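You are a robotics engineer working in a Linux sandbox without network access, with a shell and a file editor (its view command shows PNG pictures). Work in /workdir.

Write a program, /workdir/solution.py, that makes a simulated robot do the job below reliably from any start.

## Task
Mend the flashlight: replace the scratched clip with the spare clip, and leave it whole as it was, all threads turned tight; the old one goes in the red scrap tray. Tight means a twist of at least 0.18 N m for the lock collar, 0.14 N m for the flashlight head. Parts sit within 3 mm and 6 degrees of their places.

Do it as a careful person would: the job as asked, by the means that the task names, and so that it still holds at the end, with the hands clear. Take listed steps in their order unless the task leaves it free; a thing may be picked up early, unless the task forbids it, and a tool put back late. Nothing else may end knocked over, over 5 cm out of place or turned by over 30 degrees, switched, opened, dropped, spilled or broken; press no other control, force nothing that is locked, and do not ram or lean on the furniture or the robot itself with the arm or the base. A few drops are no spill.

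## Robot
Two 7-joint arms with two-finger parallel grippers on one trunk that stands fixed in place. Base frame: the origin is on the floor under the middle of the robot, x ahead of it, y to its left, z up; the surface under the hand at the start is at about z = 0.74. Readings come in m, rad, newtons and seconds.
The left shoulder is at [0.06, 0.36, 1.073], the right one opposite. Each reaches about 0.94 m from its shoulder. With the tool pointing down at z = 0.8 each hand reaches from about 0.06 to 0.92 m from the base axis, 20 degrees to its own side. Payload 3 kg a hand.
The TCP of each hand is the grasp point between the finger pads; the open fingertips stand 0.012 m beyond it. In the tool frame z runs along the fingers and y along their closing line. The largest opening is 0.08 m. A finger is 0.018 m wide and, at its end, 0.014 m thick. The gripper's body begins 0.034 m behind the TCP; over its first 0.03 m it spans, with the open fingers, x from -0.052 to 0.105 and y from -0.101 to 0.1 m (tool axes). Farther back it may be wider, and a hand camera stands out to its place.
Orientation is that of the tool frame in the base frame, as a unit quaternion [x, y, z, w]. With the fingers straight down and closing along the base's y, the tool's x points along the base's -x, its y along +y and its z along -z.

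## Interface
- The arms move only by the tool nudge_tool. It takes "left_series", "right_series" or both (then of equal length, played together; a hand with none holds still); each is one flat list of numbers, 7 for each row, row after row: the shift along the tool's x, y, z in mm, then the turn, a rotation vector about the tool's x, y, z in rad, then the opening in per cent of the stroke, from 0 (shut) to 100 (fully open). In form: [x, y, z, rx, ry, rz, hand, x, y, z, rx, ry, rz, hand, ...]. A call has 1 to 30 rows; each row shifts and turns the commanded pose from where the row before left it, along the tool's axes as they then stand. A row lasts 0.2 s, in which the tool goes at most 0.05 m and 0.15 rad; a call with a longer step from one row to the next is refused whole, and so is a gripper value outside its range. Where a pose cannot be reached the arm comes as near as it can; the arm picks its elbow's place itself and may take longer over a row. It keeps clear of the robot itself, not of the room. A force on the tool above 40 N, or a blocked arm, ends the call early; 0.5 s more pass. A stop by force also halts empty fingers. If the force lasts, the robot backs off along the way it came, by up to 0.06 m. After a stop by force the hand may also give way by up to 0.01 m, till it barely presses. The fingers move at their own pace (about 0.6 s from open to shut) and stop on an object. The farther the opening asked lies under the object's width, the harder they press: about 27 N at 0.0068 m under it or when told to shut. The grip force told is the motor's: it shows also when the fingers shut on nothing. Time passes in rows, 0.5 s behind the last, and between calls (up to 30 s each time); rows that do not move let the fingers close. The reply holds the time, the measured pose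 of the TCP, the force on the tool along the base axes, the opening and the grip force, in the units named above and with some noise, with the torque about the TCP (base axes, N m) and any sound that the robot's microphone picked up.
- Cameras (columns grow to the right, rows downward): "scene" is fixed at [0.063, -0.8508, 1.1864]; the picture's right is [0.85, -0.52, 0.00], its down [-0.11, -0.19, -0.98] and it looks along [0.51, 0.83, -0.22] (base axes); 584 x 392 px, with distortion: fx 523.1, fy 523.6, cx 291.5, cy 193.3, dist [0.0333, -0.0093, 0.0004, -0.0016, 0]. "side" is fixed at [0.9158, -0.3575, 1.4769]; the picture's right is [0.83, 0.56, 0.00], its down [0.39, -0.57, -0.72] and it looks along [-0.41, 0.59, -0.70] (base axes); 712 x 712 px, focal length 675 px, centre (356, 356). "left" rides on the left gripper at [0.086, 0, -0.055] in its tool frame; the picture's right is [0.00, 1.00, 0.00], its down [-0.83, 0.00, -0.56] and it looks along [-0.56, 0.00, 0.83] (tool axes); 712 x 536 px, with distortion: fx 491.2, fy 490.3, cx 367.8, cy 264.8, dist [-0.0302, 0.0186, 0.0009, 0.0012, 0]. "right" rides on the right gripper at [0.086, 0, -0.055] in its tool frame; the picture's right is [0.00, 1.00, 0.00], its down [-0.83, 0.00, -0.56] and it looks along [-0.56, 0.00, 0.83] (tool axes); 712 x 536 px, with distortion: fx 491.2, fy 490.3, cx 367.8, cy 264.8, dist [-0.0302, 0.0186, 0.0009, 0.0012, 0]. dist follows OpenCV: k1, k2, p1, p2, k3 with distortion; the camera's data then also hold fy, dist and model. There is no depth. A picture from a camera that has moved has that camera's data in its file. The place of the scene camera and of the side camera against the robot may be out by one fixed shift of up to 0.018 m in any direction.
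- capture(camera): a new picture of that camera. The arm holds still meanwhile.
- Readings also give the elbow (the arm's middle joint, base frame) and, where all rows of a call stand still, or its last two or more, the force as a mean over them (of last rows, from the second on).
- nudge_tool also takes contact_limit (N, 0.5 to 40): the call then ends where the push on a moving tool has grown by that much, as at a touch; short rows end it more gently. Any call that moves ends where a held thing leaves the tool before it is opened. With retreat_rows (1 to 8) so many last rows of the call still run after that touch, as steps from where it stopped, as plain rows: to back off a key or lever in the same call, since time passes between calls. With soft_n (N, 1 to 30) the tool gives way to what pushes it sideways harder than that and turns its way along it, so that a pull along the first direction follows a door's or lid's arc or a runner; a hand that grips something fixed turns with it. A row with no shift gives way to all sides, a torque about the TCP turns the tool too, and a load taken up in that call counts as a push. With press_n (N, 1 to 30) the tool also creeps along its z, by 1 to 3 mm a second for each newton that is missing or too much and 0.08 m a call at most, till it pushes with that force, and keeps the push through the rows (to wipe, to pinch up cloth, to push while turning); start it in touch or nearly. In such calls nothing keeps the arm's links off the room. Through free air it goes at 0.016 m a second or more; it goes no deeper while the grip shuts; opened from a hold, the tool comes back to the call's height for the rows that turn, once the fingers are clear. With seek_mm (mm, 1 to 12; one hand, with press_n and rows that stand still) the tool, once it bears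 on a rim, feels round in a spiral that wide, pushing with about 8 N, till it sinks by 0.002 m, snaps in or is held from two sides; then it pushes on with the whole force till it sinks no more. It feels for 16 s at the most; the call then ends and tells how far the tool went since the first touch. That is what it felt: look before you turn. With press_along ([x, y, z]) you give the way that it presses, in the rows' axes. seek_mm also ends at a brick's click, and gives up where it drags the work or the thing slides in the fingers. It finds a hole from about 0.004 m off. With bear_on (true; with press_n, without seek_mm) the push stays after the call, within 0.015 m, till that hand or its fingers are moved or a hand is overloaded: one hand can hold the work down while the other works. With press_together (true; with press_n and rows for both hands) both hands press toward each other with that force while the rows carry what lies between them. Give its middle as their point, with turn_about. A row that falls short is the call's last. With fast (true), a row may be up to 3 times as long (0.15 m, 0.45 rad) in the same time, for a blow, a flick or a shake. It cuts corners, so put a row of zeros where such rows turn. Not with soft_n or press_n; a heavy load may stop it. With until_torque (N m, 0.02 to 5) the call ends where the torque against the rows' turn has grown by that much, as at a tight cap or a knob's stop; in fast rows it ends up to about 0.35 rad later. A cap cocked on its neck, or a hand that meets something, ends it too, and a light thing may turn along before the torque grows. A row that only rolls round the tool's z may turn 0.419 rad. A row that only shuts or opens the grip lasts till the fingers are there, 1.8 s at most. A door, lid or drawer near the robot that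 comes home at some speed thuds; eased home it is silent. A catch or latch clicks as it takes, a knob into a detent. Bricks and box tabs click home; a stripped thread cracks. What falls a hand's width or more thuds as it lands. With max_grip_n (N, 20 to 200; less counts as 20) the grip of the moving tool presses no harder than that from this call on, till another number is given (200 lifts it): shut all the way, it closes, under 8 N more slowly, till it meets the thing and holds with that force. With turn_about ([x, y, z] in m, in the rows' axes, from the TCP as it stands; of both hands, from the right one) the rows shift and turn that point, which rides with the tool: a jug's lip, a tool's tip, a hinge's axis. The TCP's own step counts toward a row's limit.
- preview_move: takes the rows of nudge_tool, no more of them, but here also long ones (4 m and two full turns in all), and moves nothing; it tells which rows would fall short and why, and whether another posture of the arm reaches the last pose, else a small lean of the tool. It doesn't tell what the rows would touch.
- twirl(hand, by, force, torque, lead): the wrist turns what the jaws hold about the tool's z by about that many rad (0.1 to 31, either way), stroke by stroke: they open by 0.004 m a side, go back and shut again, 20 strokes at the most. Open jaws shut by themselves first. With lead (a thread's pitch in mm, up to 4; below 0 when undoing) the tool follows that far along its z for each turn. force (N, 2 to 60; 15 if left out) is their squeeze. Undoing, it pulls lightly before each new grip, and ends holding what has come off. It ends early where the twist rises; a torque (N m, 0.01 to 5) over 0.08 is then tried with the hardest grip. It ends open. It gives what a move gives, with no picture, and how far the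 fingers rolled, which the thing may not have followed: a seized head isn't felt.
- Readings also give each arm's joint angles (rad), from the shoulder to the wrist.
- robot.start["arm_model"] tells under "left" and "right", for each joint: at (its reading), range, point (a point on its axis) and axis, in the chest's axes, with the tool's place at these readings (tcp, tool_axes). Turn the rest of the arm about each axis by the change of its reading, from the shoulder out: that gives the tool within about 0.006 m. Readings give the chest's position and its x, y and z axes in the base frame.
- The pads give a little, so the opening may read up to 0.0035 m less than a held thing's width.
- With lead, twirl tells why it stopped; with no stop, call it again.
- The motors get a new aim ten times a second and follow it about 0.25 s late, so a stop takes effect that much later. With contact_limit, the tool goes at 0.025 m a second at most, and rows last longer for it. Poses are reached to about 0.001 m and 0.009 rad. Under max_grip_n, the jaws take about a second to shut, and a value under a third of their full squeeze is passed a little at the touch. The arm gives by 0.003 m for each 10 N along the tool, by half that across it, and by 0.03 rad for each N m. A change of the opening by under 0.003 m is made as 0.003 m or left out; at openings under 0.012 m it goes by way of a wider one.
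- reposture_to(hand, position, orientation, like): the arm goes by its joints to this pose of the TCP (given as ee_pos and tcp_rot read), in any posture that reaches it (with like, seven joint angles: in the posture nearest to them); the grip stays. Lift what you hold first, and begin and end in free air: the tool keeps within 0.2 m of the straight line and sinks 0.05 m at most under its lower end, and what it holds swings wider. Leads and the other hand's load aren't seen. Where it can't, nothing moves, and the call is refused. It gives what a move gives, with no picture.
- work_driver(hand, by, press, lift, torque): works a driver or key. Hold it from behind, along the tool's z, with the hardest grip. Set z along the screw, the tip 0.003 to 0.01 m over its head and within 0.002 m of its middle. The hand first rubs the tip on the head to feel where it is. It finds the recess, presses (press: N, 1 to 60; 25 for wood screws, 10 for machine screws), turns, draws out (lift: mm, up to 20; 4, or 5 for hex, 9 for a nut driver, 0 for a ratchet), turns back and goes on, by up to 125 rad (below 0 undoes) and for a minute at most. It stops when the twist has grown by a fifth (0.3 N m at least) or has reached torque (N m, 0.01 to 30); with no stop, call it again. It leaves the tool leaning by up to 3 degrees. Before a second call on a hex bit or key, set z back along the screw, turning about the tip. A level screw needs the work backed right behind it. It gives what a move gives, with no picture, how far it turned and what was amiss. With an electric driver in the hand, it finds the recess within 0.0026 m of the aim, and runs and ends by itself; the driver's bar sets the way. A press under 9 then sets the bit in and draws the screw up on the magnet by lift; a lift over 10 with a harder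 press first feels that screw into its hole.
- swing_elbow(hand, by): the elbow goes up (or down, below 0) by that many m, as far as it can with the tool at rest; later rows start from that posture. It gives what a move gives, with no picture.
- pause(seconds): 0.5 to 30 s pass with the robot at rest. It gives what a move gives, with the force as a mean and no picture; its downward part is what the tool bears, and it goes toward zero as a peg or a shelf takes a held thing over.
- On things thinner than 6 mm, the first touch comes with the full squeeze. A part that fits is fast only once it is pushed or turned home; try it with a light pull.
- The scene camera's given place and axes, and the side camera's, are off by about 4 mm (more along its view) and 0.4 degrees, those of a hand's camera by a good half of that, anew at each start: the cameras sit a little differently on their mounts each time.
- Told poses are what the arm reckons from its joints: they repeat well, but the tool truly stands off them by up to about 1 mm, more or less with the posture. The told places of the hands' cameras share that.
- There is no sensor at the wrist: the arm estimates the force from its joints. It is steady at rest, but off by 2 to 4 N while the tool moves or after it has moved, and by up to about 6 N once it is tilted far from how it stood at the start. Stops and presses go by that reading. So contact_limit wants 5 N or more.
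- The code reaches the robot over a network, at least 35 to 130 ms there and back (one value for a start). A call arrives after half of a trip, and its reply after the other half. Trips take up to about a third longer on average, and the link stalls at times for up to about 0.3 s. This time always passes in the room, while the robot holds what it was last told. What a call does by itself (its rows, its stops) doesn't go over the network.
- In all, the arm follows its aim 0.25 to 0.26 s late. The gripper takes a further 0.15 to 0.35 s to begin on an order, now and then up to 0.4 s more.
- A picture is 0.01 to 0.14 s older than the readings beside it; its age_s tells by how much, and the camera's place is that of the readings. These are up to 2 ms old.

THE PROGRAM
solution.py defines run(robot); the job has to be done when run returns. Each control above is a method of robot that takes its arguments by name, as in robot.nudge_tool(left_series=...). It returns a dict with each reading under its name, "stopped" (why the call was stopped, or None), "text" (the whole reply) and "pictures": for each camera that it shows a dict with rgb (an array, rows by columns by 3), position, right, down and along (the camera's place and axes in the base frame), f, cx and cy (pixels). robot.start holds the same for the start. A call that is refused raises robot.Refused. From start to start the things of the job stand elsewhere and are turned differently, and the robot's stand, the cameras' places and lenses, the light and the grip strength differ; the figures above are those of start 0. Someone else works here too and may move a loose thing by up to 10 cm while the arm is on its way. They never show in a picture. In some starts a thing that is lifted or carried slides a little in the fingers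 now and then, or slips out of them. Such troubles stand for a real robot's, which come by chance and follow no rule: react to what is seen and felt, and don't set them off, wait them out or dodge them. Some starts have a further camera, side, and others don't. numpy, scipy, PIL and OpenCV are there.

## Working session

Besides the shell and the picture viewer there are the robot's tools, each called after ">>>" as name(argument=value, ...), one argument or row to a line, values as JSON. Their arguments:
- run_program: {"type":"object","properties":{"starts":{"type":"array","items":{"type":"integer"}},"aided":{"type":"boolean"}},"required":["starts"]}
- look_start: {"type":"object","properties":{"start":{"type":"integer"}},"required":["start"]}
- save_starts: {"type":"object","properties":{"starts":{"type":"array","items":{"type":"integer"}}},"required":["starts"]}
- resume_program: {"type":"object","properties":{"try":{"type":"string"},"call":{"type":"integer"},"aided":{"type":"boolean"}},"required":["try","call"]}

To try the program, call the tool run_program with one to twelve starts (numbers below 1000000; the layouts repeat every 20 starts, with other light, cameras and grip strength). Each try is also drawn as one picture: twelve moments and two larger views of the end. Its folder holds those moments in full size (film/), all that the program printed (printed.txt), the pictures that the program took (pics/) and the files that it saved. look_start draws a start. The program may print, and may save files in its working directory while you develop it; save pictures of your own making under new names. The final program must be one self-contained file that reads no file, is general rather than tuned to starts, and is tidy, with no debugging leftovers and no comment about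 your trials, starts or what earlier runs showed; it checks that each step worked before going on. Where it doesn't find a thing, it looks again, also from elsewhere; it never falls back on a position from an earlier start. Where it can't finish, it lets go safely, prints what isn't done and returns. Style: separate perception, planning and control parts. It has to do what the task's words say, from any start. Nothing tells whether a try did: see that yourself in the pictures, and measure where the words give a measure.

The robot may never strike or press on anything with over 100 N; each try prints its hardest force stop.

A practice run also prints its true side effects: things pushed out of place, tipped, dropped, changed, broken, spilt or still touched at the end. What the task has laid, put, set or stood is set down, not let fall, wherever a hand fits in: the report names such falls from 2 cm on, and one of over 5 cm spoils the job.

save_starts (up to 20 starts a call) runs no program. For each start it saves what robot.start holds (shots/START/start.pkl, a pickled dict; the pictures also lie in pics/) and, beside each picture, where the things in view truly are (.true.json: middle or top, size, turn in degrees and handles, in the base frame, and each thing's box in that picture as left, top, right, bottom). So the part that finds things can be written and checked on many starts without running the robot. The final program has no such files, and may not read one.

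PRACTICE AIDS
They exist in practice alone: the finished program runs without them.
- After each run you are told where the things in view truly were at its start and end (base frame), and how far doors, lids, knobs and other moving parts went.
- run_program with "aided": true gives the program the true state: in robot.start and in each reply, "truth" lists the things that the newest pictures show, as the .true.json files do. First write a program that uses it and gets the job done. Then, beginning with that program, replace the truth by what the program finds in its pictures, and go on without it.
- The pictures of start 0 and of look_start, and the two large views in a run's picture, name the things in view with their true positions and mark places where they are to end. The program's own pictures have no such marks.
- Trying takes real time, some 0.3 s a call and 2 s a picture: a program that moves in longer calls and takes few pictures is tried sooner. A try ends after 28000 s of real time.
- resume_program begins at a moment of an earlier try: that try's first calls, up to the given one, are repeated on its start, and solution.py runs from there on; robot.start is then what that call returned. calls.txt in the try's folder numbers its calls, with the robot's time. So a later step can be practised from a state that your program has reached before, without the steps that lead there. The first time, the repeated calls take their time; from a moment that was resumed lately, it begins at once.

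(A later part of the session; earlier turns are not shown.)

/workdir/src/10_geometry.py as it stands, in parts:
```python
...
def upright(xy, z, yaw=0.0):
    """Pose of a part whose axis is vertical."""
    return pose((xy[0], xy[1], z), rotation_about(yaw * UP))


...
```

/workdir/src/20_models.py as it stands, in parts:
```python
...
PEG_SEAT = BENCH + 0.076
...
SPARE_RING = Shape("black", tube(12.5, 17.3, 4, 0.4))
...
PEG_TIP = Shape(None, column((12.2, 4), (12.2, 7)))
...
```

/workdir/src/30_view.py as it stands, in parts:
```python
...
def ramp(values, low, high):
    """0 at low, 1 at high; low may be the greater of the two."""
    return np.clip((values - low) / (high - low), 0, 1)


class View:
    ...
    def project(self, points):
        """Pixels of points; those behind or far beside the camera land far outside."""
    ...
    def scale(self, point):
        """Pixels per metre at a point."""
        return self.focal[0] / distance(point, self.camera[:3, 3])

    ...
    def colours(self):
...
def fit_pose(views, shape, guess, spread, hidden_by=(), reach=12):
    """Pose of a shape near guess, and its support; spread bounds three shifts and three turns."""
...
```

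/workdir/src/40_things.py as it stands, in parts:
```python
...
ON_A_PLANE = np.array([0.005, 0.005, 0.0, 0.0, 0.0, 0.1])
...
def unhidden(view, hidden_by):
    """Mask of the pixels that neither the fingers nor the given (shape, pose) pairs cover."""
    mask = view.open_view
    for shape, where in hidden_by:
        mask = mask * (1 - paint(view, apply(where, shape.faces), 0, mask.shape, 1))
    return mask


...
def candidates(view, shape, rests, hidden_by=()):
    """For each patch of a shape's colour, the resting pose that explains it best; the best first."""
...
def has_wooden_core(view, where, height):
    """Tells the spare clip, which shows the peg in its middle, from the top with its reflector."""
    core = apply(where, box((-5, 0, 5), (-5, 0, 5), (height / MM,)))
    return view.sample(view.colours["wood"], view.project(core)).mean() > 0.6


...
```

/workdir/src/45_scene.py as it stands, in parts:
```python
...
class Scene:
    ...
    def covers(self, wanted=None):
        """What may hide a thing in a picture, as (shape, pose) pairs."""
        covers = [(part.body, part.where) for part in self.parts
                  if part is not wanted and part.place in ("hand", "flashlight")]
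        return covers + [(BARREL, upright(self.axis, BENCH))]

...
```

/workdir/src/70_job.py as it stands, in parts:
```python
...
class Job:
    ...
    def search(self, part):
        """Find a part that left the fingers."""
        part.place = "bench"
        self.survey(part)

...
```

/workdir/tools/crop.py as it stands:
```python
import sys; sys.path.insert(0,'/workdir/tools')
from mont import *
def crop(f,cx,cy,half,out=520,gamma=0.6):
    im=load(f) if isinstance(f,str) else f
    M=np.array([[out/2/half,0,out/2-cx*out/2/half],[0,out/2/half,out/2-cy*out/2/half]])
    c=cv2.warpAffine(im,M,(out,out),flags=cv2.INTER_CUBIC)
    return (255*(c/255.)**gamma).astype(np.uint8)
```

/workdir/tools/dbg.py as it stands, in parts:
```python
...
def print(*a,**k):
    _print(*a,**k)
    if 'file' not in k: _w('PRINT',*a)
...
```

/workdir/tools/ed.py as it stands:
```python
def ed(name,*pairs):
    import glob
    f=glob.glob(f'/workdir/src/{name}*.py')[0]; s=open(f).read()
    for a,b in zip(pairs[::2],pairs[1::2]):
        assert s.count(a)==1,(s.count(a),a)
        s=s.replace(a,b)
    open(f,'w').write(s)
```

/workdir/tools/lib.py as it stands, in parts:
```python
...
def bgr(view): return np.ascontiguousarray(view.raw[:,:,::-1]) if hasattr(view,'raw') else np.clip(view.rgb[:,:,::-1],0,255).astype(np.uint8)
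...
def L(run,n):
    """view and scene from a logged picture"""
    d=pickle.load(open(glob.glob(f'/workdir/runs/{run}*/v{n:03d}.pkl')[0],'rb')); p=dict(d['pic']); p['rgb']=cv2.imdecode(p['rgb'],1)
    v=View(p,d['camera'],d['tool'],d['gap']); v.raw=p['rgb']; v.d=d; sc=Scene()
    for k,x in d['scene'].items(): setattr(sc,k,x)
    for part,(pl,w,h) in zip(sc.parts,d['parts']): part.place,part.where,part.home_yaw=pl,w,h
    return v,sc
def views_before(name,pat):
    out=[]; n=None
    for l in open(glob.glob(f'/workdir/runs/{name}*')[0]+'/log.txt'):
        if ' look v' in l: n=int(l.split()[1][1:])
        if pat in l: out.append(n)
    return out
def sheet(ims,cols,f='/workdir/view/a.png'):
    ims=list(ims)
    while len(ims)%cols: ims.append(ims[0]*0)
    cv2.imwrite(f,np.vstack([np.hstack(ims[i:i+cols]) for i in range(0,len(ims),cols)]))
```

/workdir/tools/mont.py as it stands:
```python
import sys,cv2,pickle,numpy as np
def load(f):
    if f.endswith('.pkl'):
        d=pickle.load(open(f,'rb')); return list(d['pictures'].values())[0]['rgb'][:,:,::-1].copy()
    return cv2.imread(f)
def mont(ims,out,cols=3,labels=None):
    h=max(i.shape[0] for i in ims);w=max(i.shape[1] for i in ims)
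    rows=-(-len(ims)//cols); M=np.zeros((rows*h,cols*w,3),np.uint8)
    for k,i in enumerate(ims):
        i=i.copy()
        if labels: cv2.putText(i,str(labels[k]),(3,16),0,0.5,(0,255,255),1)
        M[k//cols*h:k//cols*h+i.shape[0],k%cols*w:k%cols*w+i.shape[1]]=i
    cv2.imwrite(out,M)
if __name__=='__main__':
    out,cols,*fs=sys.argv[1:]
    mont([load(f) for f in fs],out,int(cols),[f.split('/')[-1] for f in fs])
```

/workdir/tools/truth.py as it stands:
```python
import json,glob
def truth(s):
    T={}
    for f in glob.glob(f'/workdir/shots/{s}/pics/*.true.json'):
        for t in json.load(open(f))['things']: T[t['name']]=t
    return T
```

>>> run_program(
  starts=[10,13,16,18,19,1,3,6],
  aided=true,
)

```text
start 10: the program ran to its end; ended at 328 s after 167 calls; force stops 0; side effects: old clip was dropped, not set down; picture: runs/022_start10/film.png
truly, at the start (base frame, m): flashlight barrel middle [0.755, 0.07, 0.809], turned -90.0 degrees; spare clip middle [0.81, -0.082, 0.79], turned -103.0 degrees; grip ring middle [0.755, 0.07, 0.853], turned -90.0 degrees; lanyard ring middle [0.755, 0.065, 0.86], turned -90.0 degrees; lamp module middle [0.755, 0.07, 0.879], turned -90.0 degrees; lock collar middle [0.755, 0.07, 0.871], turned -90.0 degrees; flashlight head middle [0.755, 0.07, 0.887], turned -90.0 degrees; scratched clip middle [0.753, 0.07, 0.819], turned -90.0 degrees; red scrap tray top [0.66, -0.08, 0.744], turned -90.0 degrees; short ruler middle [0.857, -0.485, 0.826], turned -90.0 degrees; scrap tray middle [0.66, -0.08, 0.752], turned -90.0 degrees; plinth middle [0.88, -0.325, 0.754], turned -97.0 degrees; clip peg middle [0.812, -0.082, 0.781], turned -103.0 degrees; plinth middle [0.865, -0.395, 0.754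], turned -86.0 degrees
truly, at the end (base frame, m): flashlight barrel middle [0.755, 0.07, 0.809], turned -89.0 degrees; spare clip middle [0.649, 0.013, 0.742], turned -86.0 degrees; grip ring middle [0.715, 0.225, 0.744], turned -89.0 degrees; lanyard ring middle [0.673, 0.149, 0.743], turned 151.0 degrees; lamp module middle [0.782, 0.175, 0.756], turned -33.0 degrees; lock collar middle [0.783, 0.175, 0.748], turned -29.0 degrees; flashlight head middle [0.783, 0.175, 0.765], turned -29.0 degrees; scratched clip middle [0.612, 0.087, 0.756], turned -33.0 degrees; red scrap tray top [0.66, -0.08, 0.744], turned -90.0 degrees; scrap tray middle [0.66, -0.08, 0.752], turned -90.0 degrees; clip peg middle [0.812, -0.082, 0.781], turned -103.0 degrees; leaflet middle [0.988, -0.004, 0.873], turned -84.0 degrees; plinth middle [0.88, -0.325, 0.754], turned -97.0 degrees

start 13: the program ran to its end; ended at 309 s after 161 calls; force stops 0; side effects: old clip was dropped, not set down; picture: runs/022_start13/film.png
truly, at the start (base frame, m): flashlight barrel middle [0.755, 0.02, 0.809], turned -90.0 degrees; spare clip middle [0.861, -0.119, 0.79], turned -127.0 degrees; grip ring middle [0.755, 0.02, 0.853], turned -90.0 degrees; lanyard ring middle [0.755, 0.015, 0.86], turned -90.0 degrees; lamp module middle [0.755, 0.02, 0.879], turned -90.0 degrees; lock collar middle [0.755, 0.02, 0.871], turned -90.0 degrees; flashlight head middle [0.755, 0.02, 0.887], turned -90.0 degrees; scratched clip middle [0.753, 0.02, 0.819], turned -90.0 degrees; red scrap tray top [0.716, -0.144, 0.744], turned -99.0 degrees; scrap tray middle [0.716, -0.144, 0.752], turned -99.0 degrees
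truly, at the end (base frame, m): flashlight barrel middle [0.755, 0.02, 0.809], turned -89.0 degrees; spare clip middle [0.589, 0.02, 0.742], turned -86.0 degrees; grip ring middle [0.659, 0.075, 0.744], turned -90.0 degrees; lanyard ring middle [0.711, 0.084, 0.743], turned 25.0 degrees; lamp module middle [0.784, 0.128, 0.756], turned -43.0 degrees; lock collar middle [0.784, 0.129, 0.748], turned -48.0 degrees; flashlight head middle [0.784, 0.129, 0.765], turned -48.0 degrees; scratched clip middle [0.665, 0.134, 0.756], turned 26.0 degrees; red scrap tray top [0.716, -0.144, 0.744], turned -99.0 degrees; scrap tray middle [0.716, -0.144, 0.752], turned -99.0 degrees; clip peg middle [0.862, -0.121, 0.781], turned -127.0 degrees
trouble the left arm was stopped: stopped in row 6 (left hand): the held thing left the tool; the commanded pose is now the measured one

start 16: the program ran to its end; ended at 340 s after 169 calls; force stops 0; side effects: old clip was dropped, not set down; picture: runs/022_start16/film.png
truly, at the start (base frame, m): flashlight barrel middle [0.755, 0.07, 0.809], turned -90.0 degrees; spare clip middle [0.759, -0.143, 0.79], turned -75.0 degrees; grip ring middle [0.755, 0.07, 0.853], turned -90.0 degrees; lanyard ring middle [0.755, 0.065, 0.86], turned -90.0 degrees; lamp module middle [0.755, 0.07, 0.879], turned -90.0 degrees; lock collar middle [0.755, 0.07, 0.871], turned -90.0 degrees; flashlight head middle [0.755, 0.07, 0.887], turned -90.0 degrees; scratched clip middle [0.753, 0.07, 0.819], turned -90.0 degrees; red scrap tray top [0.66, -0.08, 0.744], turned -90.0 degrees; scrap tray middle [0.66, -0.08, 0.752], turned -90.0 degrees; clip peg middle [0.761, -0.143, 0.781], turned -75.0 degrees
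truly, at the end (base frame, m): flashlight barrel middle [0.755, 0.07, 0.809], turned -89.0 degrees; spare clip middle [0.612, 0.089, 0.756], turned 122.0 degrees; grip ring middle [0.601, 0.111, 0.744], turned -89.0 degrees; lanyard ring middle [0.689, 0.135, 0.743], turned 150.0 degrees; lamp module middle [0.782, 0.18, 0.756], turned -52.0 degrees; lock collar middle [0.783, 0.179, 0.748], turned -53.0 degrees; flashlight head middle [0.783, 0.179, 0.765], turned -52.0 degrees; scratched clip middle [0.809, 0.121, 0.756], turned 22.0 degrees; red scrap tray top [0.66, -0.08, 0.744], turned -90.0 degrees; scrap tray middle [0.66, -0.08, 0.752], turned -90.0 degrees; clip peg middle [0.761, -0.143, 0.781], turned -75.0 degrees; leaflet middle [1.004, 0.044, 0.873], turned -102.0 degrees

start 18: the program ran to its end; ended at 298 s after 154 calls; force stops 0; side effects: old clip was dropped, not set down; picture: runs/022_start18/film.png
truly, at the start (base frame, m): flashlight barrel middle [0.755, 0.07, 0.809], turned -90.0 degrees; spare clip middle [0.833, -0.058, 0.79], turned -127.0 degrees; grip ring middle [0.755, 0.07, 0.853], turned -90.0 degrees; lanyard ring middle [0.755, 0.065, 0.86], turned -90.0 degrees; lamp module middle [0.755, 0.07, 0.879], turned -90.0 degrees; lock collar middle [0.755, 0.07, 0.871], turned -90.0 degrees; flashlight head middle [0.755, 0.07, 0.887], turned -90.0 degrees; scratched clip middle [0.753, 0.07, 0.819], turned -90.0 degrees; red scrap tray top [0.66, -0.08, 0.744], turned -90.0 degrees; scrap tray middle [0.66, -0.08, 0.752], turned -90.0 degrees; clip peg middle [0.835, -0.059, 0.781], turned -127.0 degrees
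truly, at the end (base frame, m):

start 19: the program ran to its end; ended at 275 s after 142 calls; force stops 0; side effects: old clip was dropped, not set down; picture: runs/022_start19/film.png
truly, at the start (base frame, m): flashlight barrel middle [0.755, 0.02, 0.809], turned -90.0 degrees; spare clip middle [0.736, -0.117, 0.79], turned -123.0 degrees; grip ring middle [0.755, 0.02, 0.853], turned -90.0 degrees; lanyard ring middle [0.755, 0.015, 0.86], turned -90.0 degrees; lamp module middle [0.755, 0.02, 0.879], turned -90.0 degrees; lock collar middle [0.755, 0.02, 0.871], turned -90.0 degrees; flashlight head middle [0.755, 0.02, 0.887], turned -90.0 degrees; scratched clip middle [0.753, 0.02, 0.819], turned -90.0 degrees; red scrap tray top [0.656, 0.045, 0.744], turned -1.0 degrees; clip peg middle [0.737, -0.118, 0.781], turned -123.0 degrees; scrap tray middle [0.656, 0.045, 0.752], turned -1.0 degrees
truly, at the end (base frame, m): flashlight barrel middle [0.755, 0.02, 0.809], turned -89.0 degrees; spare clip middle [0.736, -0.117, 0.79], turned -123.0 degrees; grip ring middle [0.639, 0.14, 0.744], turned -89.0 degrees; lanyard ring middle [0.723, 0.135, 0.743], turned -89.0 degrees; lamp module middle [0.796, 0.174, 0.756], turned 71.0 degrees; lock collar middle [0.796, 0.175, 0.748], turned 72.0 degrees; flashlight head middle [0.796, 0.175, 0.765], turned 72.0 degrees; scratched clip middle [0.879, 0.101, 0.742], turned -52.0 degrees; red scrap tray top [0.656, 0.045, 0.744], turned -1.0 degrees; clip peg middle [0.737, -0.118, 0.781], turned -123.0 degrees; scrap tray middle [0.656, 0.045, 0.752], turned -1.0 degrees; plinth middle [0.88, -0.375, 0.754], turned -97.0 degrees; leaflet middle [1.073, -0.083, 0.873], turned -78.0 degrees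; plinth middle [0.965, -0.375, 0.754], turned -88.0 degrees; plinth middle [0.865, -0.445, 0.754], turned -86.0 degrees; plinth middle [0.945, -0.445, 0.754], turned -81.0 degrees
trouble the spare clip is no longer where it was

start 1: the program ran to its end; ended at 323 s after 167 calls; force stops 0; side effects: old clip was dropped, not set down; picture: runs/022_start1/film.png
truly, at the start (base frame, m): flashlight barrel middle [0.755, 0.07, 0.809], turned -90.0 degrees; spare clip middle [0.774, -0.141, 0.79], turned -107.0 degrees; grip ring middle [0.755, 0.07, 0.853], turned -90.0 degrees; lanyard ring middle [0.755, 0.065, 0.86], turned -90.0 degrees; lamp module middle [0.755, 0.07, 0.879], turned -90.0 degrees; lock collar middle [0.755, 0.07, 0.871], turned -90.0 degrees; flashlight head middle [0.755, 0.07, 0.887], turned -90.0 degrees; scratched clip middle [0.753, 0.07, 0.819], turned -90.0 degrees; red scrap tray top [0.682, -0.031, 0.744], turned 169.0 degrees; clip peg middle [0.776, -0.141, 0.781], turned -107.0 degrees; scrap tray middle [0.682, -0.031, 0.752], turned 169.0 degrees; short ruler middle [0.857, -0.485, 0.826], turned -90.0 degrees; plinth middle [0.88, -0.325, 0.754], turned -97.0 degrees; plinth middle [0.865, -0.395, 0.754], turned -86.0 degrees
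truly, at the end (base frame, m): flashlight barrel middle [0.755, 0.07, 0.809], turned -89.0 degrees; spare clip middle [0.588, 0.067, 0.742], turned -94.0 degrees; grip ring middle [0.711, 0.224, 0.744], turned -89.0 degrees; lanyard ring middle [0.652, 0.13, 0.743], turned 139.0 degrees; lamp module middle [0.784, 0.177, 0.756], turned -49.0 degrees; lock collar middle [0.783, 0.176, 0.748], turned -49.0 degrees; flashlight head middle [0.783, 0.176, 0.765], turned -48.0 degrees; scratched clip middle [0.8, 0.124, 0.744], turned -150.0 degrees; red scrap tray top [0.682, -0.031, 0.744], turned 169.0 degrees; scrap tray middle [0.682, -0.031, 0.752], turned 169.0 degrees; clip peg middle [0.776, -0.141, 0.781], turned -107.0 degrees; leaflet middle [0.984, -0.014, 0.873], turned -97.0 degrees

start 3: the program ran to its end; ended at 305 s after 163 calls; force stops 0; side effects: lanyard ring on the floor; old clip was dropped, not set down; picture: runs/022_start3/film.png
truly, at the start (base frame, m): flashlight barrel middle [0.755, 0.07, 0.809], turned -90.0 degrees; spare clip middle [0.773, -0.165, 0.79], turned -66.0 degrees; grip ring middle [0.755, 0.07, 0.853], turned -90.0 degrees; lanyard ring middle [0.755, 0.065, 0.86], turned -90.0 degrees; lamp module middle [0.755, 0.07, 0.879], turned -90.0 degrees; lock collar middle [0.755, 0.07, 0.871], turned -90.0 degrees; flashlight head middle [0.755, 0.07, 0.887], turned -90.0 degrees; scratched clip middle [0.753, 0.07, 0.819], turned -90.0 degrees; red scrap tray top [0.66, -0.08, 0.744], turned -90.0 degrees; scrap tray middle [0.66, -0.08, 0.752], turned -90.0 degrees; clip peg middle [0.775, -0.165, 0.781], turned -66.0 degrees
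truly, at the end (base frame, m): flashlight barrel middle [0.755, 0.07, 0.809], turned -89.0 degrees; spare clip middle [0.661, 0.014, 0.744], turned -80.0 degrees; grip ring middle [0.678, 0.147, 0.744], turned -150.0 degrees; lanyard ring middle [0.299, 0.531, 0.003], turned 172.0 degrees; lamp module middle [0.783, 0.176, 0.756], turned -53.0 degrees; lock collar middle [0.783, 0.176, 0.748], turned -53.0 degrees; flashlight head middle [0.783, 0.176, 0.765], turned -53.0 degrees; scratched clip middle [0.613, 0.066, 0.756], turned 49.0 degrees; red scrap tray top [0.66, -0.08, 0.744], turned -90.0 degrees; scrap tray middle [0.66, -0.08, 0.752], turned -90.0 degrees; clip peg middle [0.775, -0.165, 0.781], turned -66.0 degrees; leaflet middle [0.98, -0.057, 0.873], turned -94.0 degrees; plinth middle [0.88, -0.325, 0.754], turned -97.0 degrees

start 6: the program ran to its end; ended at 327 s after 169 calls; force stops 0; side effects: old clip was dropped, not set down; picture: runs/022_start6/film.png
truly, at the start (base frame, m): flashlight barrel middle [0.605, 0.02, 0.809], turned -90.0 degrees; spare clip middle [0.548, -0.113, 0.79], turned -67.0 degrees; grip ring middle [0.605, 0.02, 0.853], turned -90.0 degrees; lanyard ring middle [0.605, 0.015, 0.86], turned -90.0 degrees; lamp module middle [0.605, 0.02, 0.879], turned -90.0 degrees; lock collar middle [0.605, 0.02, 0.871], turned -90.0 degrees; flashlight head middle [0.605, 0.02, 0.887], turned -90.0 degrees; scratched clip middle [0.603, 0.02, 0.819], turned -90.0 degrees; red scrap tray top [0.691, -0.005, 0.744], turned 100.0 degrees; clip peg middle [0.55, -0.112, 0.781], turned -67.0 degrees; scrap tray middle [0.691, -0.005, 0.752], turned 100.0 degrees
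truly, at the end (base frame, m): flashlight barrel middle [0.605, 0.02, 0.809], turned -89.0 degrees; spare clip middle [0.417, 0.096, 0.756], turned 133.0 degrees; grip ring middle [0.526, 0.159, 0.744], turned -90.0 degrees; lanyard ring middle [0.523, 0.062, 0.743], turned -71.0 degrees; lamp module middle [0.597, 0.115, 0.758], turned -116.0 degrees; lock collar middle [0.589, 0.118, 0.759], turned -116.0 degrees; flashlight head middle [0.603, 0.111, 0.759], turned -116.0 degrees; scratched clip middle [0.533, 0.059, 0.756], turned 178.0 degrees; red scrap tray top [0.691, -0.005, 0.744], turned 100.0 degrees; clip peg middle [0.55, -0.112, 0.781], turned -67.0 degrees; scrap tray middle [0.691, -0.005, 0.752], turned 100.0 degrees
```

```bash
cd /workdir
for r in runs/022*; do echo $r $(grep -E "^NEG|comes_off" $r/log.txt | sed -E "s/ +comes_off //; s/np.//g; s/_//g; s/[(')]//g; s/(top|ring|clip|lanyard|grip|scratched),?//g") ; grep DROP $r/log.txt | python3 -c "
import sys,re
print('   ',' | '.join(l[5:9]+re.search(r' (0\.\d+) ',l)[0]+(re.search(r\"'tilt': ([\d.]+)\",l) or [0,'?'])[1] for l in sys.stdin))"; done; grep -B6 -A2 "trouble" runs/022_start13/log.txt runs/022_start19/log.txt -h | cut -c1-160; grep -h "set_fingers<close_on<take" runs/022*/log.txt | grep " 87[01]" | cut -c1-90
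```

```text
runs/022_start1 look v008 #33 comesoff<re<unscrew<take #34 t65 l lift<comesoff<re<unscrew<take [755.3 70.3 904.9] y20.1 l0.2 gap39.0 G44 Fz -2.5 Tz 0.02 look v009 #35 comesoff<re<unscrew<take #36 t67 l lift<comesoff<re<unscrew<take [755.3 70.2 897.7] y20.1 l0.2 gap39.0 G44 Fz 0.1 Tz 0.21 False NEG False look v010 #49 comesoff<unscrew<take #50 t90 l lift<comesoff<unscrew<take [755.5 70.0 907.6] y19.9 l0.2 gap38.7 G44 Fz -0.7 Tz -0.01 look v011 #51 comesoff<unscrew<take True look v018 #73 comesoff<take #74 t137 l lift<comesoff<take [755.5 70.2 880.1] y63.2 l0.0 gap33.0 G44 Fz -0.6 Tz 0.02 look v019 #75 comesoff<take True look v026 #97 comesoff<take #98 t182 l lift<comesoff<take [754.8 69.7 870.7] y0.5 l0.1 gap41.7 G44 Fz -0.9 Tz -0.07 look v027 #99 comesoff<take True look v034 #121 comesoff<take #122 t229 l lift<comesoff<take [754.9 70.4 859.4] y15.1 l19.8 gap33.0 G44 Fz -0.5 Tz 0.07 look v035 #123 comesoff<take True
    top  0.883 0 | lany 0.9 0 | grip 0.824 0 | scra 0.9 62 | spar 0.857 57
runs/022_start10 look v008 #33 comesoff<re<unscrew<take #34 t67 l lift<comesoff<re<unscrew<take [754.8 69.1 906.3] y19.9 l0.1 gap38.5 G30 Fz -2.7 Tz -0.1 look v009 #35 comesoff<re<unscrew<take #36 t68 l lift<comesoff<re<unscrew<take [755.0 68.8 898.9] y19.9 l0.2 gap38.5 G30 Fz -1.9 Tz 0.06 False NEG False look v010 #49 comesoff<unscrew<take #50 t94 l lift<comesoff<unscrew<take [754.3 68.8 907.9] y19.9 l0.3 gap38.7 G31 Fz -3.2 Tz -0.02 look v011 #51 comesoff<unscrew<take True look v018 #73 comesoff<take #74 t141 l lift<comesoff<take [754.5 69.1 879.0] y63.2 l0.4 gap33.3 G31 Fz -1.1 Tz -0.1 look v019 #75 comesoff<take True look v026 #97 comesoff<take #98 t187 l lift<comesoff<take [755.1 70.0 870.3] y-0.2 l0.3 gap42.0 G30 Fz -1.9 Tz -0.15 look v027 #99 comesoff<take True look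 v034 #121 comesoff<take #122 t236 l lift<comesoff<take [754.6 69.3 859.6] y-0.4 l20.0 gap34.0 G30 Fz 0.6 Tz 0.01 look v035 #123 comesoff<take True
    top  0.814 0 | lany 0.824 0 | grip 0.793 0 | scra 0.9 90 | spar 0.857 57
runs/022_start13 look v008 #33 comesoff<re<unscrew<take #34 t65 l lift<comesoff<re<unscrew<take [755.4 20.1 907.2] y16.6 l0.3 gap38.7 G37 Fz -4.6 Tz -0.17 look v009 #35 comesoff<re<unscrew<take #36 t67 l lift<comesoff<re<unscrew<take [755.5 19.7 898.8] y16.6 l0.2 gap38.7 G37 Fz -2.6 Tz -0.03 False NEG False look v010 #49 comesoff<unscrew<take #50 t90 l lift<comesoff<unscrew<take [755.6 20.9 908.4] y16.6 l0.3 gap38.7 G37 Fz -2.9 Tz -0.24 look v011 #51 comesoff<unscrew<take True look v018 #73 comesoff<take #74 t137 l lift<comesoff<take [755.7 20.4 878.8] y-90.0 l0.2 gap32.4 G37 Fz -0.7 Tz -0.25 look v019 #75 comesoff<take True look v022 #88 comesoff<take #89 t160 l lift<comesoff<take [755.4 19.4 870.4] y-0.0 l0.2 gap42.0 G37 Fz -2.0 Tz -0.19 look v023 #90 comesoff<take True look v030 #112 comesoff<take #113 t205 l lift<comesoff<take [754.3 19.9 859.8] y-0.2 l20.0 gap33.9 G38 Fz -1.4 Tz -0.07 look v031 #114 comesoff<take True
    top  0.844 0 | grip 0.823 0 | scra 0.9 90 | spar 0.898 57
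runs/022_start16 look v008 #33 comesoff<re<unscrew<take #34 t69 l lift<comesoff<re<unscrew<take [754.3 69.9 906.8] y19.7 l0.3 gap38.9 G33 Fz -2.3 Tz -0.12 look v009 #35 comesoff<re<unscrew<take #36 t71 l lift<comesoff<re<unscrew<take [754.3 69.7 898.7] y19.7 l0.3 gap38.9 G33 Fz -1.8 Tz 0.05 False NEG False look v010 #49 comesoff<unscrew<take #50 t95 l lift<comesoff<unscrew<take [754.5 69.6 907.6] y19.9 l0.5 gap38.9 G33 Fz -1.0 Tz 0.11 look v011 #51 comesoff<unscrew<take True look v018 #73 comesoff<take #74 t145 l lift<comesoff<take [755.1 69.1 879.1] y63.2 l0.3 gap33.2 G33 Fz -0.2 Tz 0.07 look v019 #75 comesoff<take True look v026 #97 comesoff<take #98 t191 l lift<comesoff<take [754.7 69.2 870.7] y0.6 l0.3 gap42.0 G33 Fz -1.3 Tz -0.09 look v027 #99 comesoff<take True look v034 #121 comesoff<take #122 t240 l lift<comesoff<take [754.4 69.2 859.6] y-0.2 l19.9 gap34.1 G33 Fz -0.1 Tz -0.01 look v035 #123 comesoff<take True
    top  0.813 0 | lany 0.9 0 | grip 0.863 0 | scra 0.9 90 | spar 0.826 90
runs/022_start18 look v008 #33 comesoff<re<unscrew<take #34 t70 l lift<comesoff<re<unscrew<take [754.8 69.3 906.1] y20.0 l0.1 gap38.8 G34 Fz -2.2 Tz -0.03 look v009 #35 comesoff<re<unscrew<take #36 t72 l lift<comesoff<re<unscrew<take [754.8 69.2 897.9] y20.0 l0.1 gap38.8 G34 Fz -2.0 Tz 0.26 False NEG False look v010 #49 comesoff<unscrew<take #50 t99 l lift<comesoff<unscrew<take [755.2 69.2 908.1] y19.9 l0.0 gap38.8 G33 Fz 0.2 Tz -0.15 look v011 #51 comesoff<unscrew<take True look v018 #73 comesoff<take #74 t147 l lift<comesoff<take [754.1 68.9 879.6] y62.5 l0.3 gap33.1 G34 Fz 0.7 Tz 0.03 look v019 #75 comesoff<take True look v024 #93 comesoff<take #94 t180 l lift<comesoff<take [754.4 68.8 870.6] y0.3 l0.5 gap41.8 G34 Fz 1.6 Tz -0.2 look v025 #95 comesoff<take True look v030 #113 comesoff<take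 #114 t214 l lift<comesoff<take [755.2 68.6 860.1] y1.3 l20.1 gap33.8 G34 Fz 1.6 Tz -0.33 look v031 #115 comesoff<take True
    top  0.844 90 | lany 0.9 ? | grip 0.863 ? | scra 0.9 ? | spar 0.899 ?
runs/022_start19 look v008 #33 comesoff<re<unscrew<take #34 t68 l lift<comesoff<re<unscrew<take [755.4 19.8 905.6] y16.6 l0.3 gap38.7 G35 Fz -3.3 Tz -0.16 look v009 #35 comesoff<re<unscrew<take #36 t70 l lift<comesoff<re<unscrew<take [755.3 19.6 898.5] y16.6 l0.2 gap38.7 G35 Fz 0.8 Tz -0.03 False NEG False look v010 #49 comesoff<unscrew<take #50 t94 l lift<comesoff<unscrew<take [755.1 20.1 907.1] y16.6 l0.3 gap38.7 G35 Fz -1.9 Tz 0.03 look v011 #51 comesoff<unscrew<take True look v018 #73 comesoff<take #74 t141 l lift<comesoff<take [754.5 20.3 879.7] y-90.2 l0.2 gap32.3 G35 Fz 0.7 Tz 0.04 look v019 #75 comesoff<take True look v026 #97 comesoff<take #98 t186 l lift<comesoff<take [755.1 19.8 870.9] y-0.2 l0.4 gap42.0 G35 Fz -0.8 Tz -0.15 look v027 #99 comesoff<take True look v034 #121 comesoff<take #122 t234 l lift<comesoff<take [754.4 20.0 861.0] y-15.3 l20.0 gap32.8 G34 Fz 0.0 Tz -0.02 look v035 #123 comesoff<take True
    top  0.814 0 | lany 0.9 0 | grip 0.864 0 | scra 0.9 57
runs/022_start3 look v008 #33 comesoff<re<unscrew<take #34 t66 l lift<comesoff<re<unscrew<take [754.8 69.5 906.9] y20.0 l0.1 gap38.7 G33 Fz -3.3 Tz 0.03 look v009 #35 comesoff<re<unscrew<take #36 t67 l lift<comesoff<re<unscrew<take [755.0 69.8 898.5] y20.0 l0.1 gap38.7 G33 Fz -1.1 Tz -0.02 False NEG False look v010 #49 comesoff<unscrew<take #50 t90 l lift<comesoff<unscrew<take [754.5 70.0 908.0] y20.0 l0.2 gap38.7 G32 Fz -1.8 Tz -0.11 look v011 #51 comesoff<unscrew<take True look v018 #73 comesoff<take #74 t137 l lift<comesoff<take [754.9 69.2 879.4] y63.8 l0.2 gap33.2 G33 Fz -1.8 Tz -0.02 look v019 #75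 comesoff<take True look v024 #93 comesoff<take #94 t169 l lift<comesoff<take [755.0 70.1 870.8] y0.5 l0.4 gap41.8 G33 Fz -0.3 Tz 0.12 look v025 #95 comesoff<take True look v032 #117 comesoff<take #118 t216 l lift<comesoff<take [755.0 69.3 859.7] y0.4 l19.9 gap34.1 G33 Fz -0.8 Tz -0.4 look v033 #119 comesoff<take True
    top  0.884 0 | lany 0.9 0 | grip 0.864 0 | scra 0.9 90 | spar 0.896 62
runs/022_start6 look v008 #33 comesoff<re<unscrew<take #34 t66 l lift<comesoff<re<unscrew<take [605.3 19.4 905.8] y10.6 l0.3 gap39.1 G31 Fz -3.2 Tz -0.18 look v009 #35 comesoff<re<unscrew<take #36 t67 l lift<comesoff<re<unscrew<take [605.6 20.1 898.6] y10.6 l0.2 gap39.1 G32 Fz -2.2 Tz 0.09 False NEG False look v010 #49 comesoff<unscrew<take #50 t91 l lift<comesoff<unscrew<take [604.7 20.0 907.3] y10.6 l0.2 gap38.8 G32 Fz -2.5 Tz -0.08 look v011 #51 comesoff<unscrew<take True look v018 #73 comesoff<take #74 t138 l lift<comesoff<take [604.4 19.5 878.8] y-89.8 l0.5 gap32.3 G32 Fz -0.2 Tz -0.06 look v019 #75 comesoff<take True look v026 #97 comesoff<take #98 t181 l lift<comesoff<take [604.8 18.7 871.2] y-0.1 l0.3 gap42.2 G32 Fz 0.5 Tz -0.14 look v027 #99 comesoff<take True look v038 #131 comesoff<take #132 t256 r lift<comesoff<take [605.0 19.9 859.8] y15.6 l20.0 gap32.6 G32 Fz -0.1 Tz 0.03 look v039 #133 comesoff<take True
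    top  0.884 90 | lany 0.9 0 | grip 0.823 0 | scra 0.9 90 | spar 0.826 90
      look v018 #73 comes_off<take 
#74 t137 l lift<comes_off<take [755.7 20.4 878.8] y-90.0 l0.2 gap32.4 G37 Fz -0.7 Tz -0.25  
      look v019 #75 comes_off<take 
      comes_off ('lanyard ring', True)
#76 t138 l lift<take [755.5 20.1 898.1] y-90.0 l0.2 gap32.4 G37 Fz -1.4 Tz -0.29  
#77 t140 l travel [700.8 75.3 906.4] y-70.0 l0.2 gap0.0 G29 Fz 0.6 Tz 0.02 STOP the held thing left the tool; the commanded pose is now the  ['heard: thud']
PRINT trouble the left arm was stopped: stopped in row 6 (left hand): the held thing left the tool; the commanded pose is now the measured one
#78 t141 l set_fingers [700.6 75.5 906.3] y-70.0 l0.1 gap55.8 G0 Fz 0.8 Tz 0.08  
#79 t143 l lift [700.4 75.2 956.5] y-70.0 l0.1 gap55.8 G0 Fz -1.6 Tz -0.27  
--
      find_part ('spare clip', '[736.4 -118.6 816.0] y-32.9 t0.0')
      find_tray [655.6 44.1 740.0] y-1.5 t0.0
      plan_pick ('spare clip', 'left', '[0.0 0.0 8.5] y15.0 l18.0')
#139 t272 l travel<look_down_on<inspect<take [726.2 -111.5 873.4] y-32.8 l12.3 gap55.7 G0 Fz 0.2 Tz 0.01  
      look v041 #140 look_down_on<inspect<take 
      find_part ('spare clip', False)
PRINT trouble the spare clip is no longer where it was
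#141 t273 l set_fingers [726.2 -111.5 873.4] y-32.8 l12.3 gap55.7 G0 Fz 0.2 Tz 0.01  
#142 t275 l lift [726.1 -111.2 923.6] y-32.8 l12.3 gap55.7 G0 Fz -1.1 Tz -0.03  
#72 t140 l set_fingers<close_on<take [754.6 69.1 870.9] y63.2 l0.4 gap33.3 G30 Fz -2.0 Tz 
#72 t135 l set_fingers<close_on<take [755.6 20.2 871.0] y-90.0 l0.2 gap32.4 G38 Fz 0.6 Tz 
#72 t143 l set_fingers<close_on<take [754.9 69.0 871.0] y63.2 l0.3 gap33.2 G33 Fz -0.4 Tz 
#72 t145 l set_fingers<close_on<take [753.9 68.9 871.3] y62.5 l0.3 gap33.1 G34 Fz 0.8 Tz 0
#72 t139 l set_fingers<close_on<take [754.9 20.4 871.9] y-90.2 l0.2 gap32.3 G35 Fz -0.4 Tz
#72 t136 l set_fingers<close_on<take [754.9 69.1 871.3] y63.8 l0.4 gap33.2 G33 Fz 0.2 Tz 0
#72 t136 l set_fingers<close_on<take [604.6 19.3 870.9] y-89.8 l0.5 gap32.3 G32 Fz 0.7 Tz 
```

```bash
cd /workdir/tools; cat > t17.py <<'E'
from lib import *
ims=[]
for run in sorted(glob.glob('../runs/022*')):
    name=run.split('/')[-1]
    for pn,tn in (('top','flashlight head'),('scratched clip',)*2,('spare clip',)*2):
        ns=views_before(name,'CLOSE '+pn)
        if not ns or pn=='top' and name[-2:]!='t6': continue
        for n in ([ns[0]-2,ns[0]] if pn!='top' else [ns[0]-2,ns[0]-1,*ns]):
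            v,sc=L(name,n); t=v.d['truth'].get(tn)
            if t is None: continue
            p=np.array(t['centre']); c=v.project(p[None])[0]
            im=crop(bgr(v),c[0],c[1],int(v.scale(p)*.05),200); cv2.putText(im,f"{name[9:]} v{n} t{t.get('tilt')}",(2,14),0,.45,(0,0,255)); ims.append(im)
sheet(ims,8)
E
python3 t17.py
```

```text
(no output)
```

View /workdir/view/a.png

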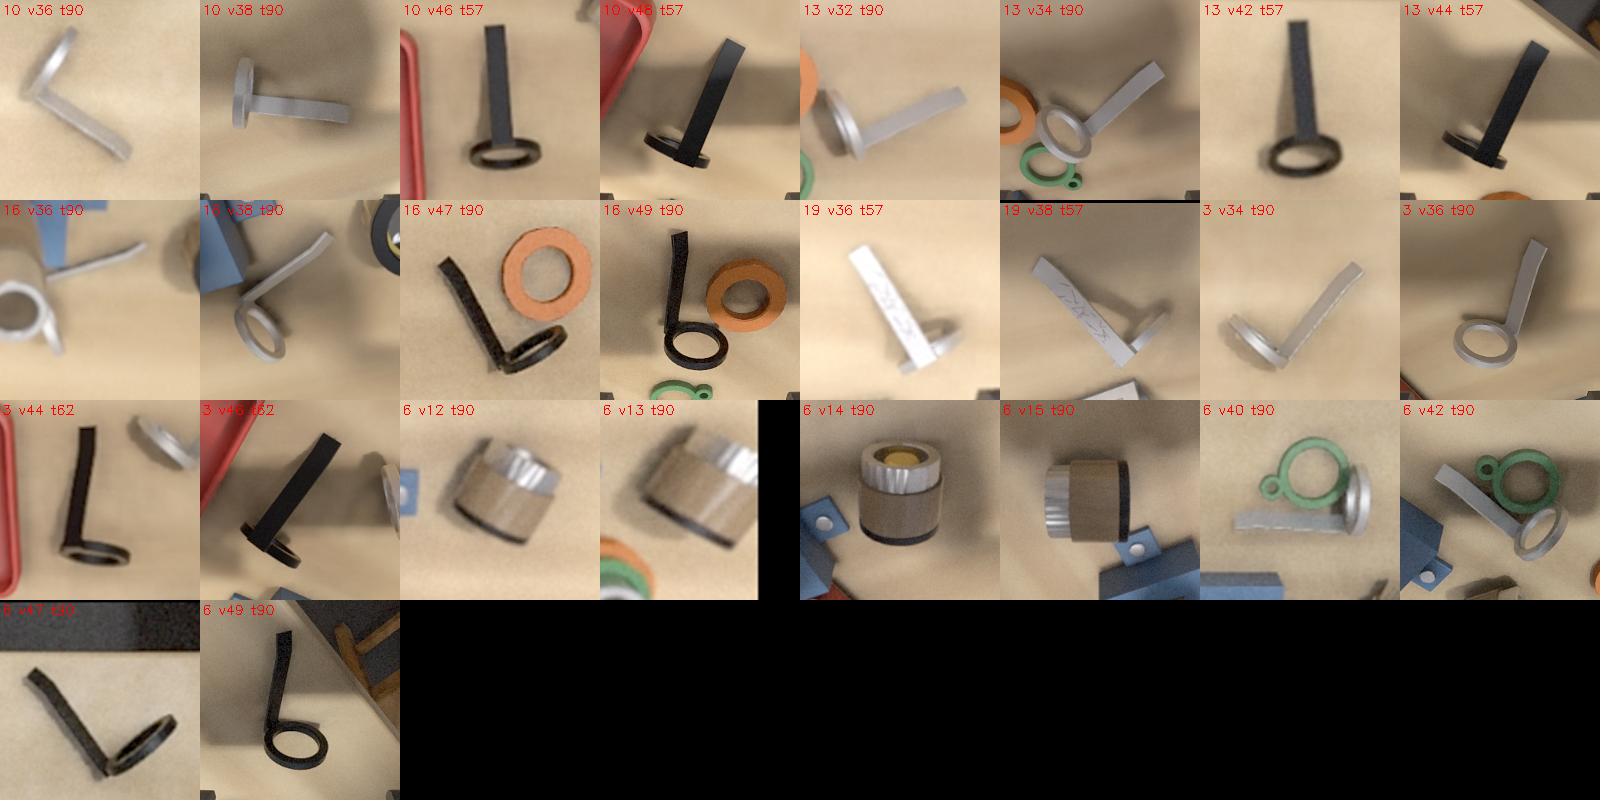

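```bash
cd /workdir
cd tools; python3 - <<'E'
from lib import *
v,sc=L('022_start19',41); c=v.project(sc.spare.where[None,:3,3])[0]
for g,sco in candidates(v,SPARE_RING,[upright((0,0),PEG_SEAT)],sc.covers()):
    w,sup=fit_pose([v],SPARE_RING,g,ON_A_PLANE,[*sc.covers(),(PEG_TIP,g)],14)
    print(g[:3,3].round(4),round(sco,2),round(sup,2),has_wooden_core(v,w,.007))
G=lambda m:cv2.cvtColor((m*255).astype(np.uint8),cv2.COLOR_GRAY2BGR)
sheet([cv2.resize(x,None,fx=.6,fy=.6) for x in (bgr(v),G(v.colours['black']*unhidden(v,sc.covers())),G(v.paper))],3)
E
```

```text
(no output)
```

View /workdir/view/a.png

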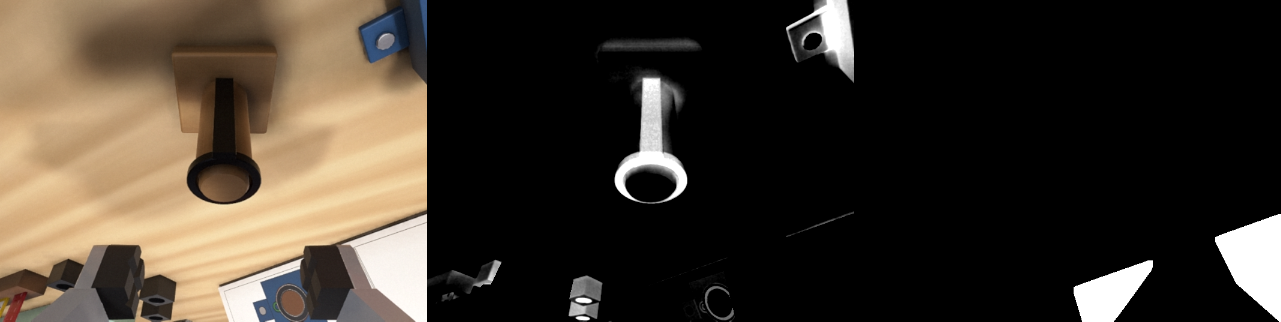

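```bash
cd /workdir/tools; python3 - <<'E'
from ed import ed
ed('40','''(max(width, height) / view.scale(guesses[0][:3, 3]) - size) * 0.8)''','''max(width, height) / view.scale(guesses[0][:3, 3]) - size / 2)''')
E
cat > t18.py <<'E'
from lib import *
ims=[]
G=lambda m:cv2.cvtColor((np.clip(m,0,1)*255).astype(np.uint8),cv2.COLOR_GRAY2BGR)
def odd(v):
    small=cv2.resize(np.clip(v.rgb,0,255).astype(np.uint8),None,fx=.25,fy=.25,interpolation=cv2.INTER_AREA)
    back=cv2.resize(cv2.medianBlur(small,31),tuple(v.size)).astype(np.float32)
    d=np.log(v.rgb+4)-np.log(back+4); m=d.mean(2); c=np.linalg.norm(d-m[...,None],axis=2)
    return m,c
for name,pn,tn in (('022_start6','top','flashlight head'),('022_start18','top','flashlight head'),('022_start10',)+('scratched clip',)*2,('022_start19',)+('scratched clip',)*2,('022_start3',)+('scratched clip',)*2):
    ns=views_before(name,'CLOSE '+pn)
    if not ns: continue
    for n in (ns[0]-2,ns[0]):
        v,sc=L(name,n); t=v.d['truth'].get(tn)
        if t is None: continue
        p=np.array(t['centre']); c=v.project(p[None])[0]; m,ch=odd(v)
        ims+=[crop(x,c[0],c[1],int(v.scale(p)*.08),200) for x in (bgr(v),G(v.colours['grey']),G(v.colours['black']),G(ramp(-m,.25,.6)+ramp(ch,.08,.2)))]
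sheet(ims,8)
E
python3 t18.py; grep -h "DROP top" ../runs/022_start18/log.txt | cut -c1-250;  grep -h "DROP scr" ../runs/022_start10/log.txt | cut -c1-350
```

```text
DROP top 0.844 {'name': 'flashlight head', 'centre': [0.736, 0.2, 0.759], 'size': [0.041, 0.039, 0.027], 'yaw': -118.0, 'tilt': 90, 'foot_top_z': [0.734, 0.785]}
DROP scratched clip 0.9 {'name': 'scratched clip', 'centre': [0.612, 0.087, 0.756], 'size': [0.035, 0.037, 0.06], 'yaw': -33.0, 'tilt': 90, 'foot_top_z': [0.731, 0.782]}
```

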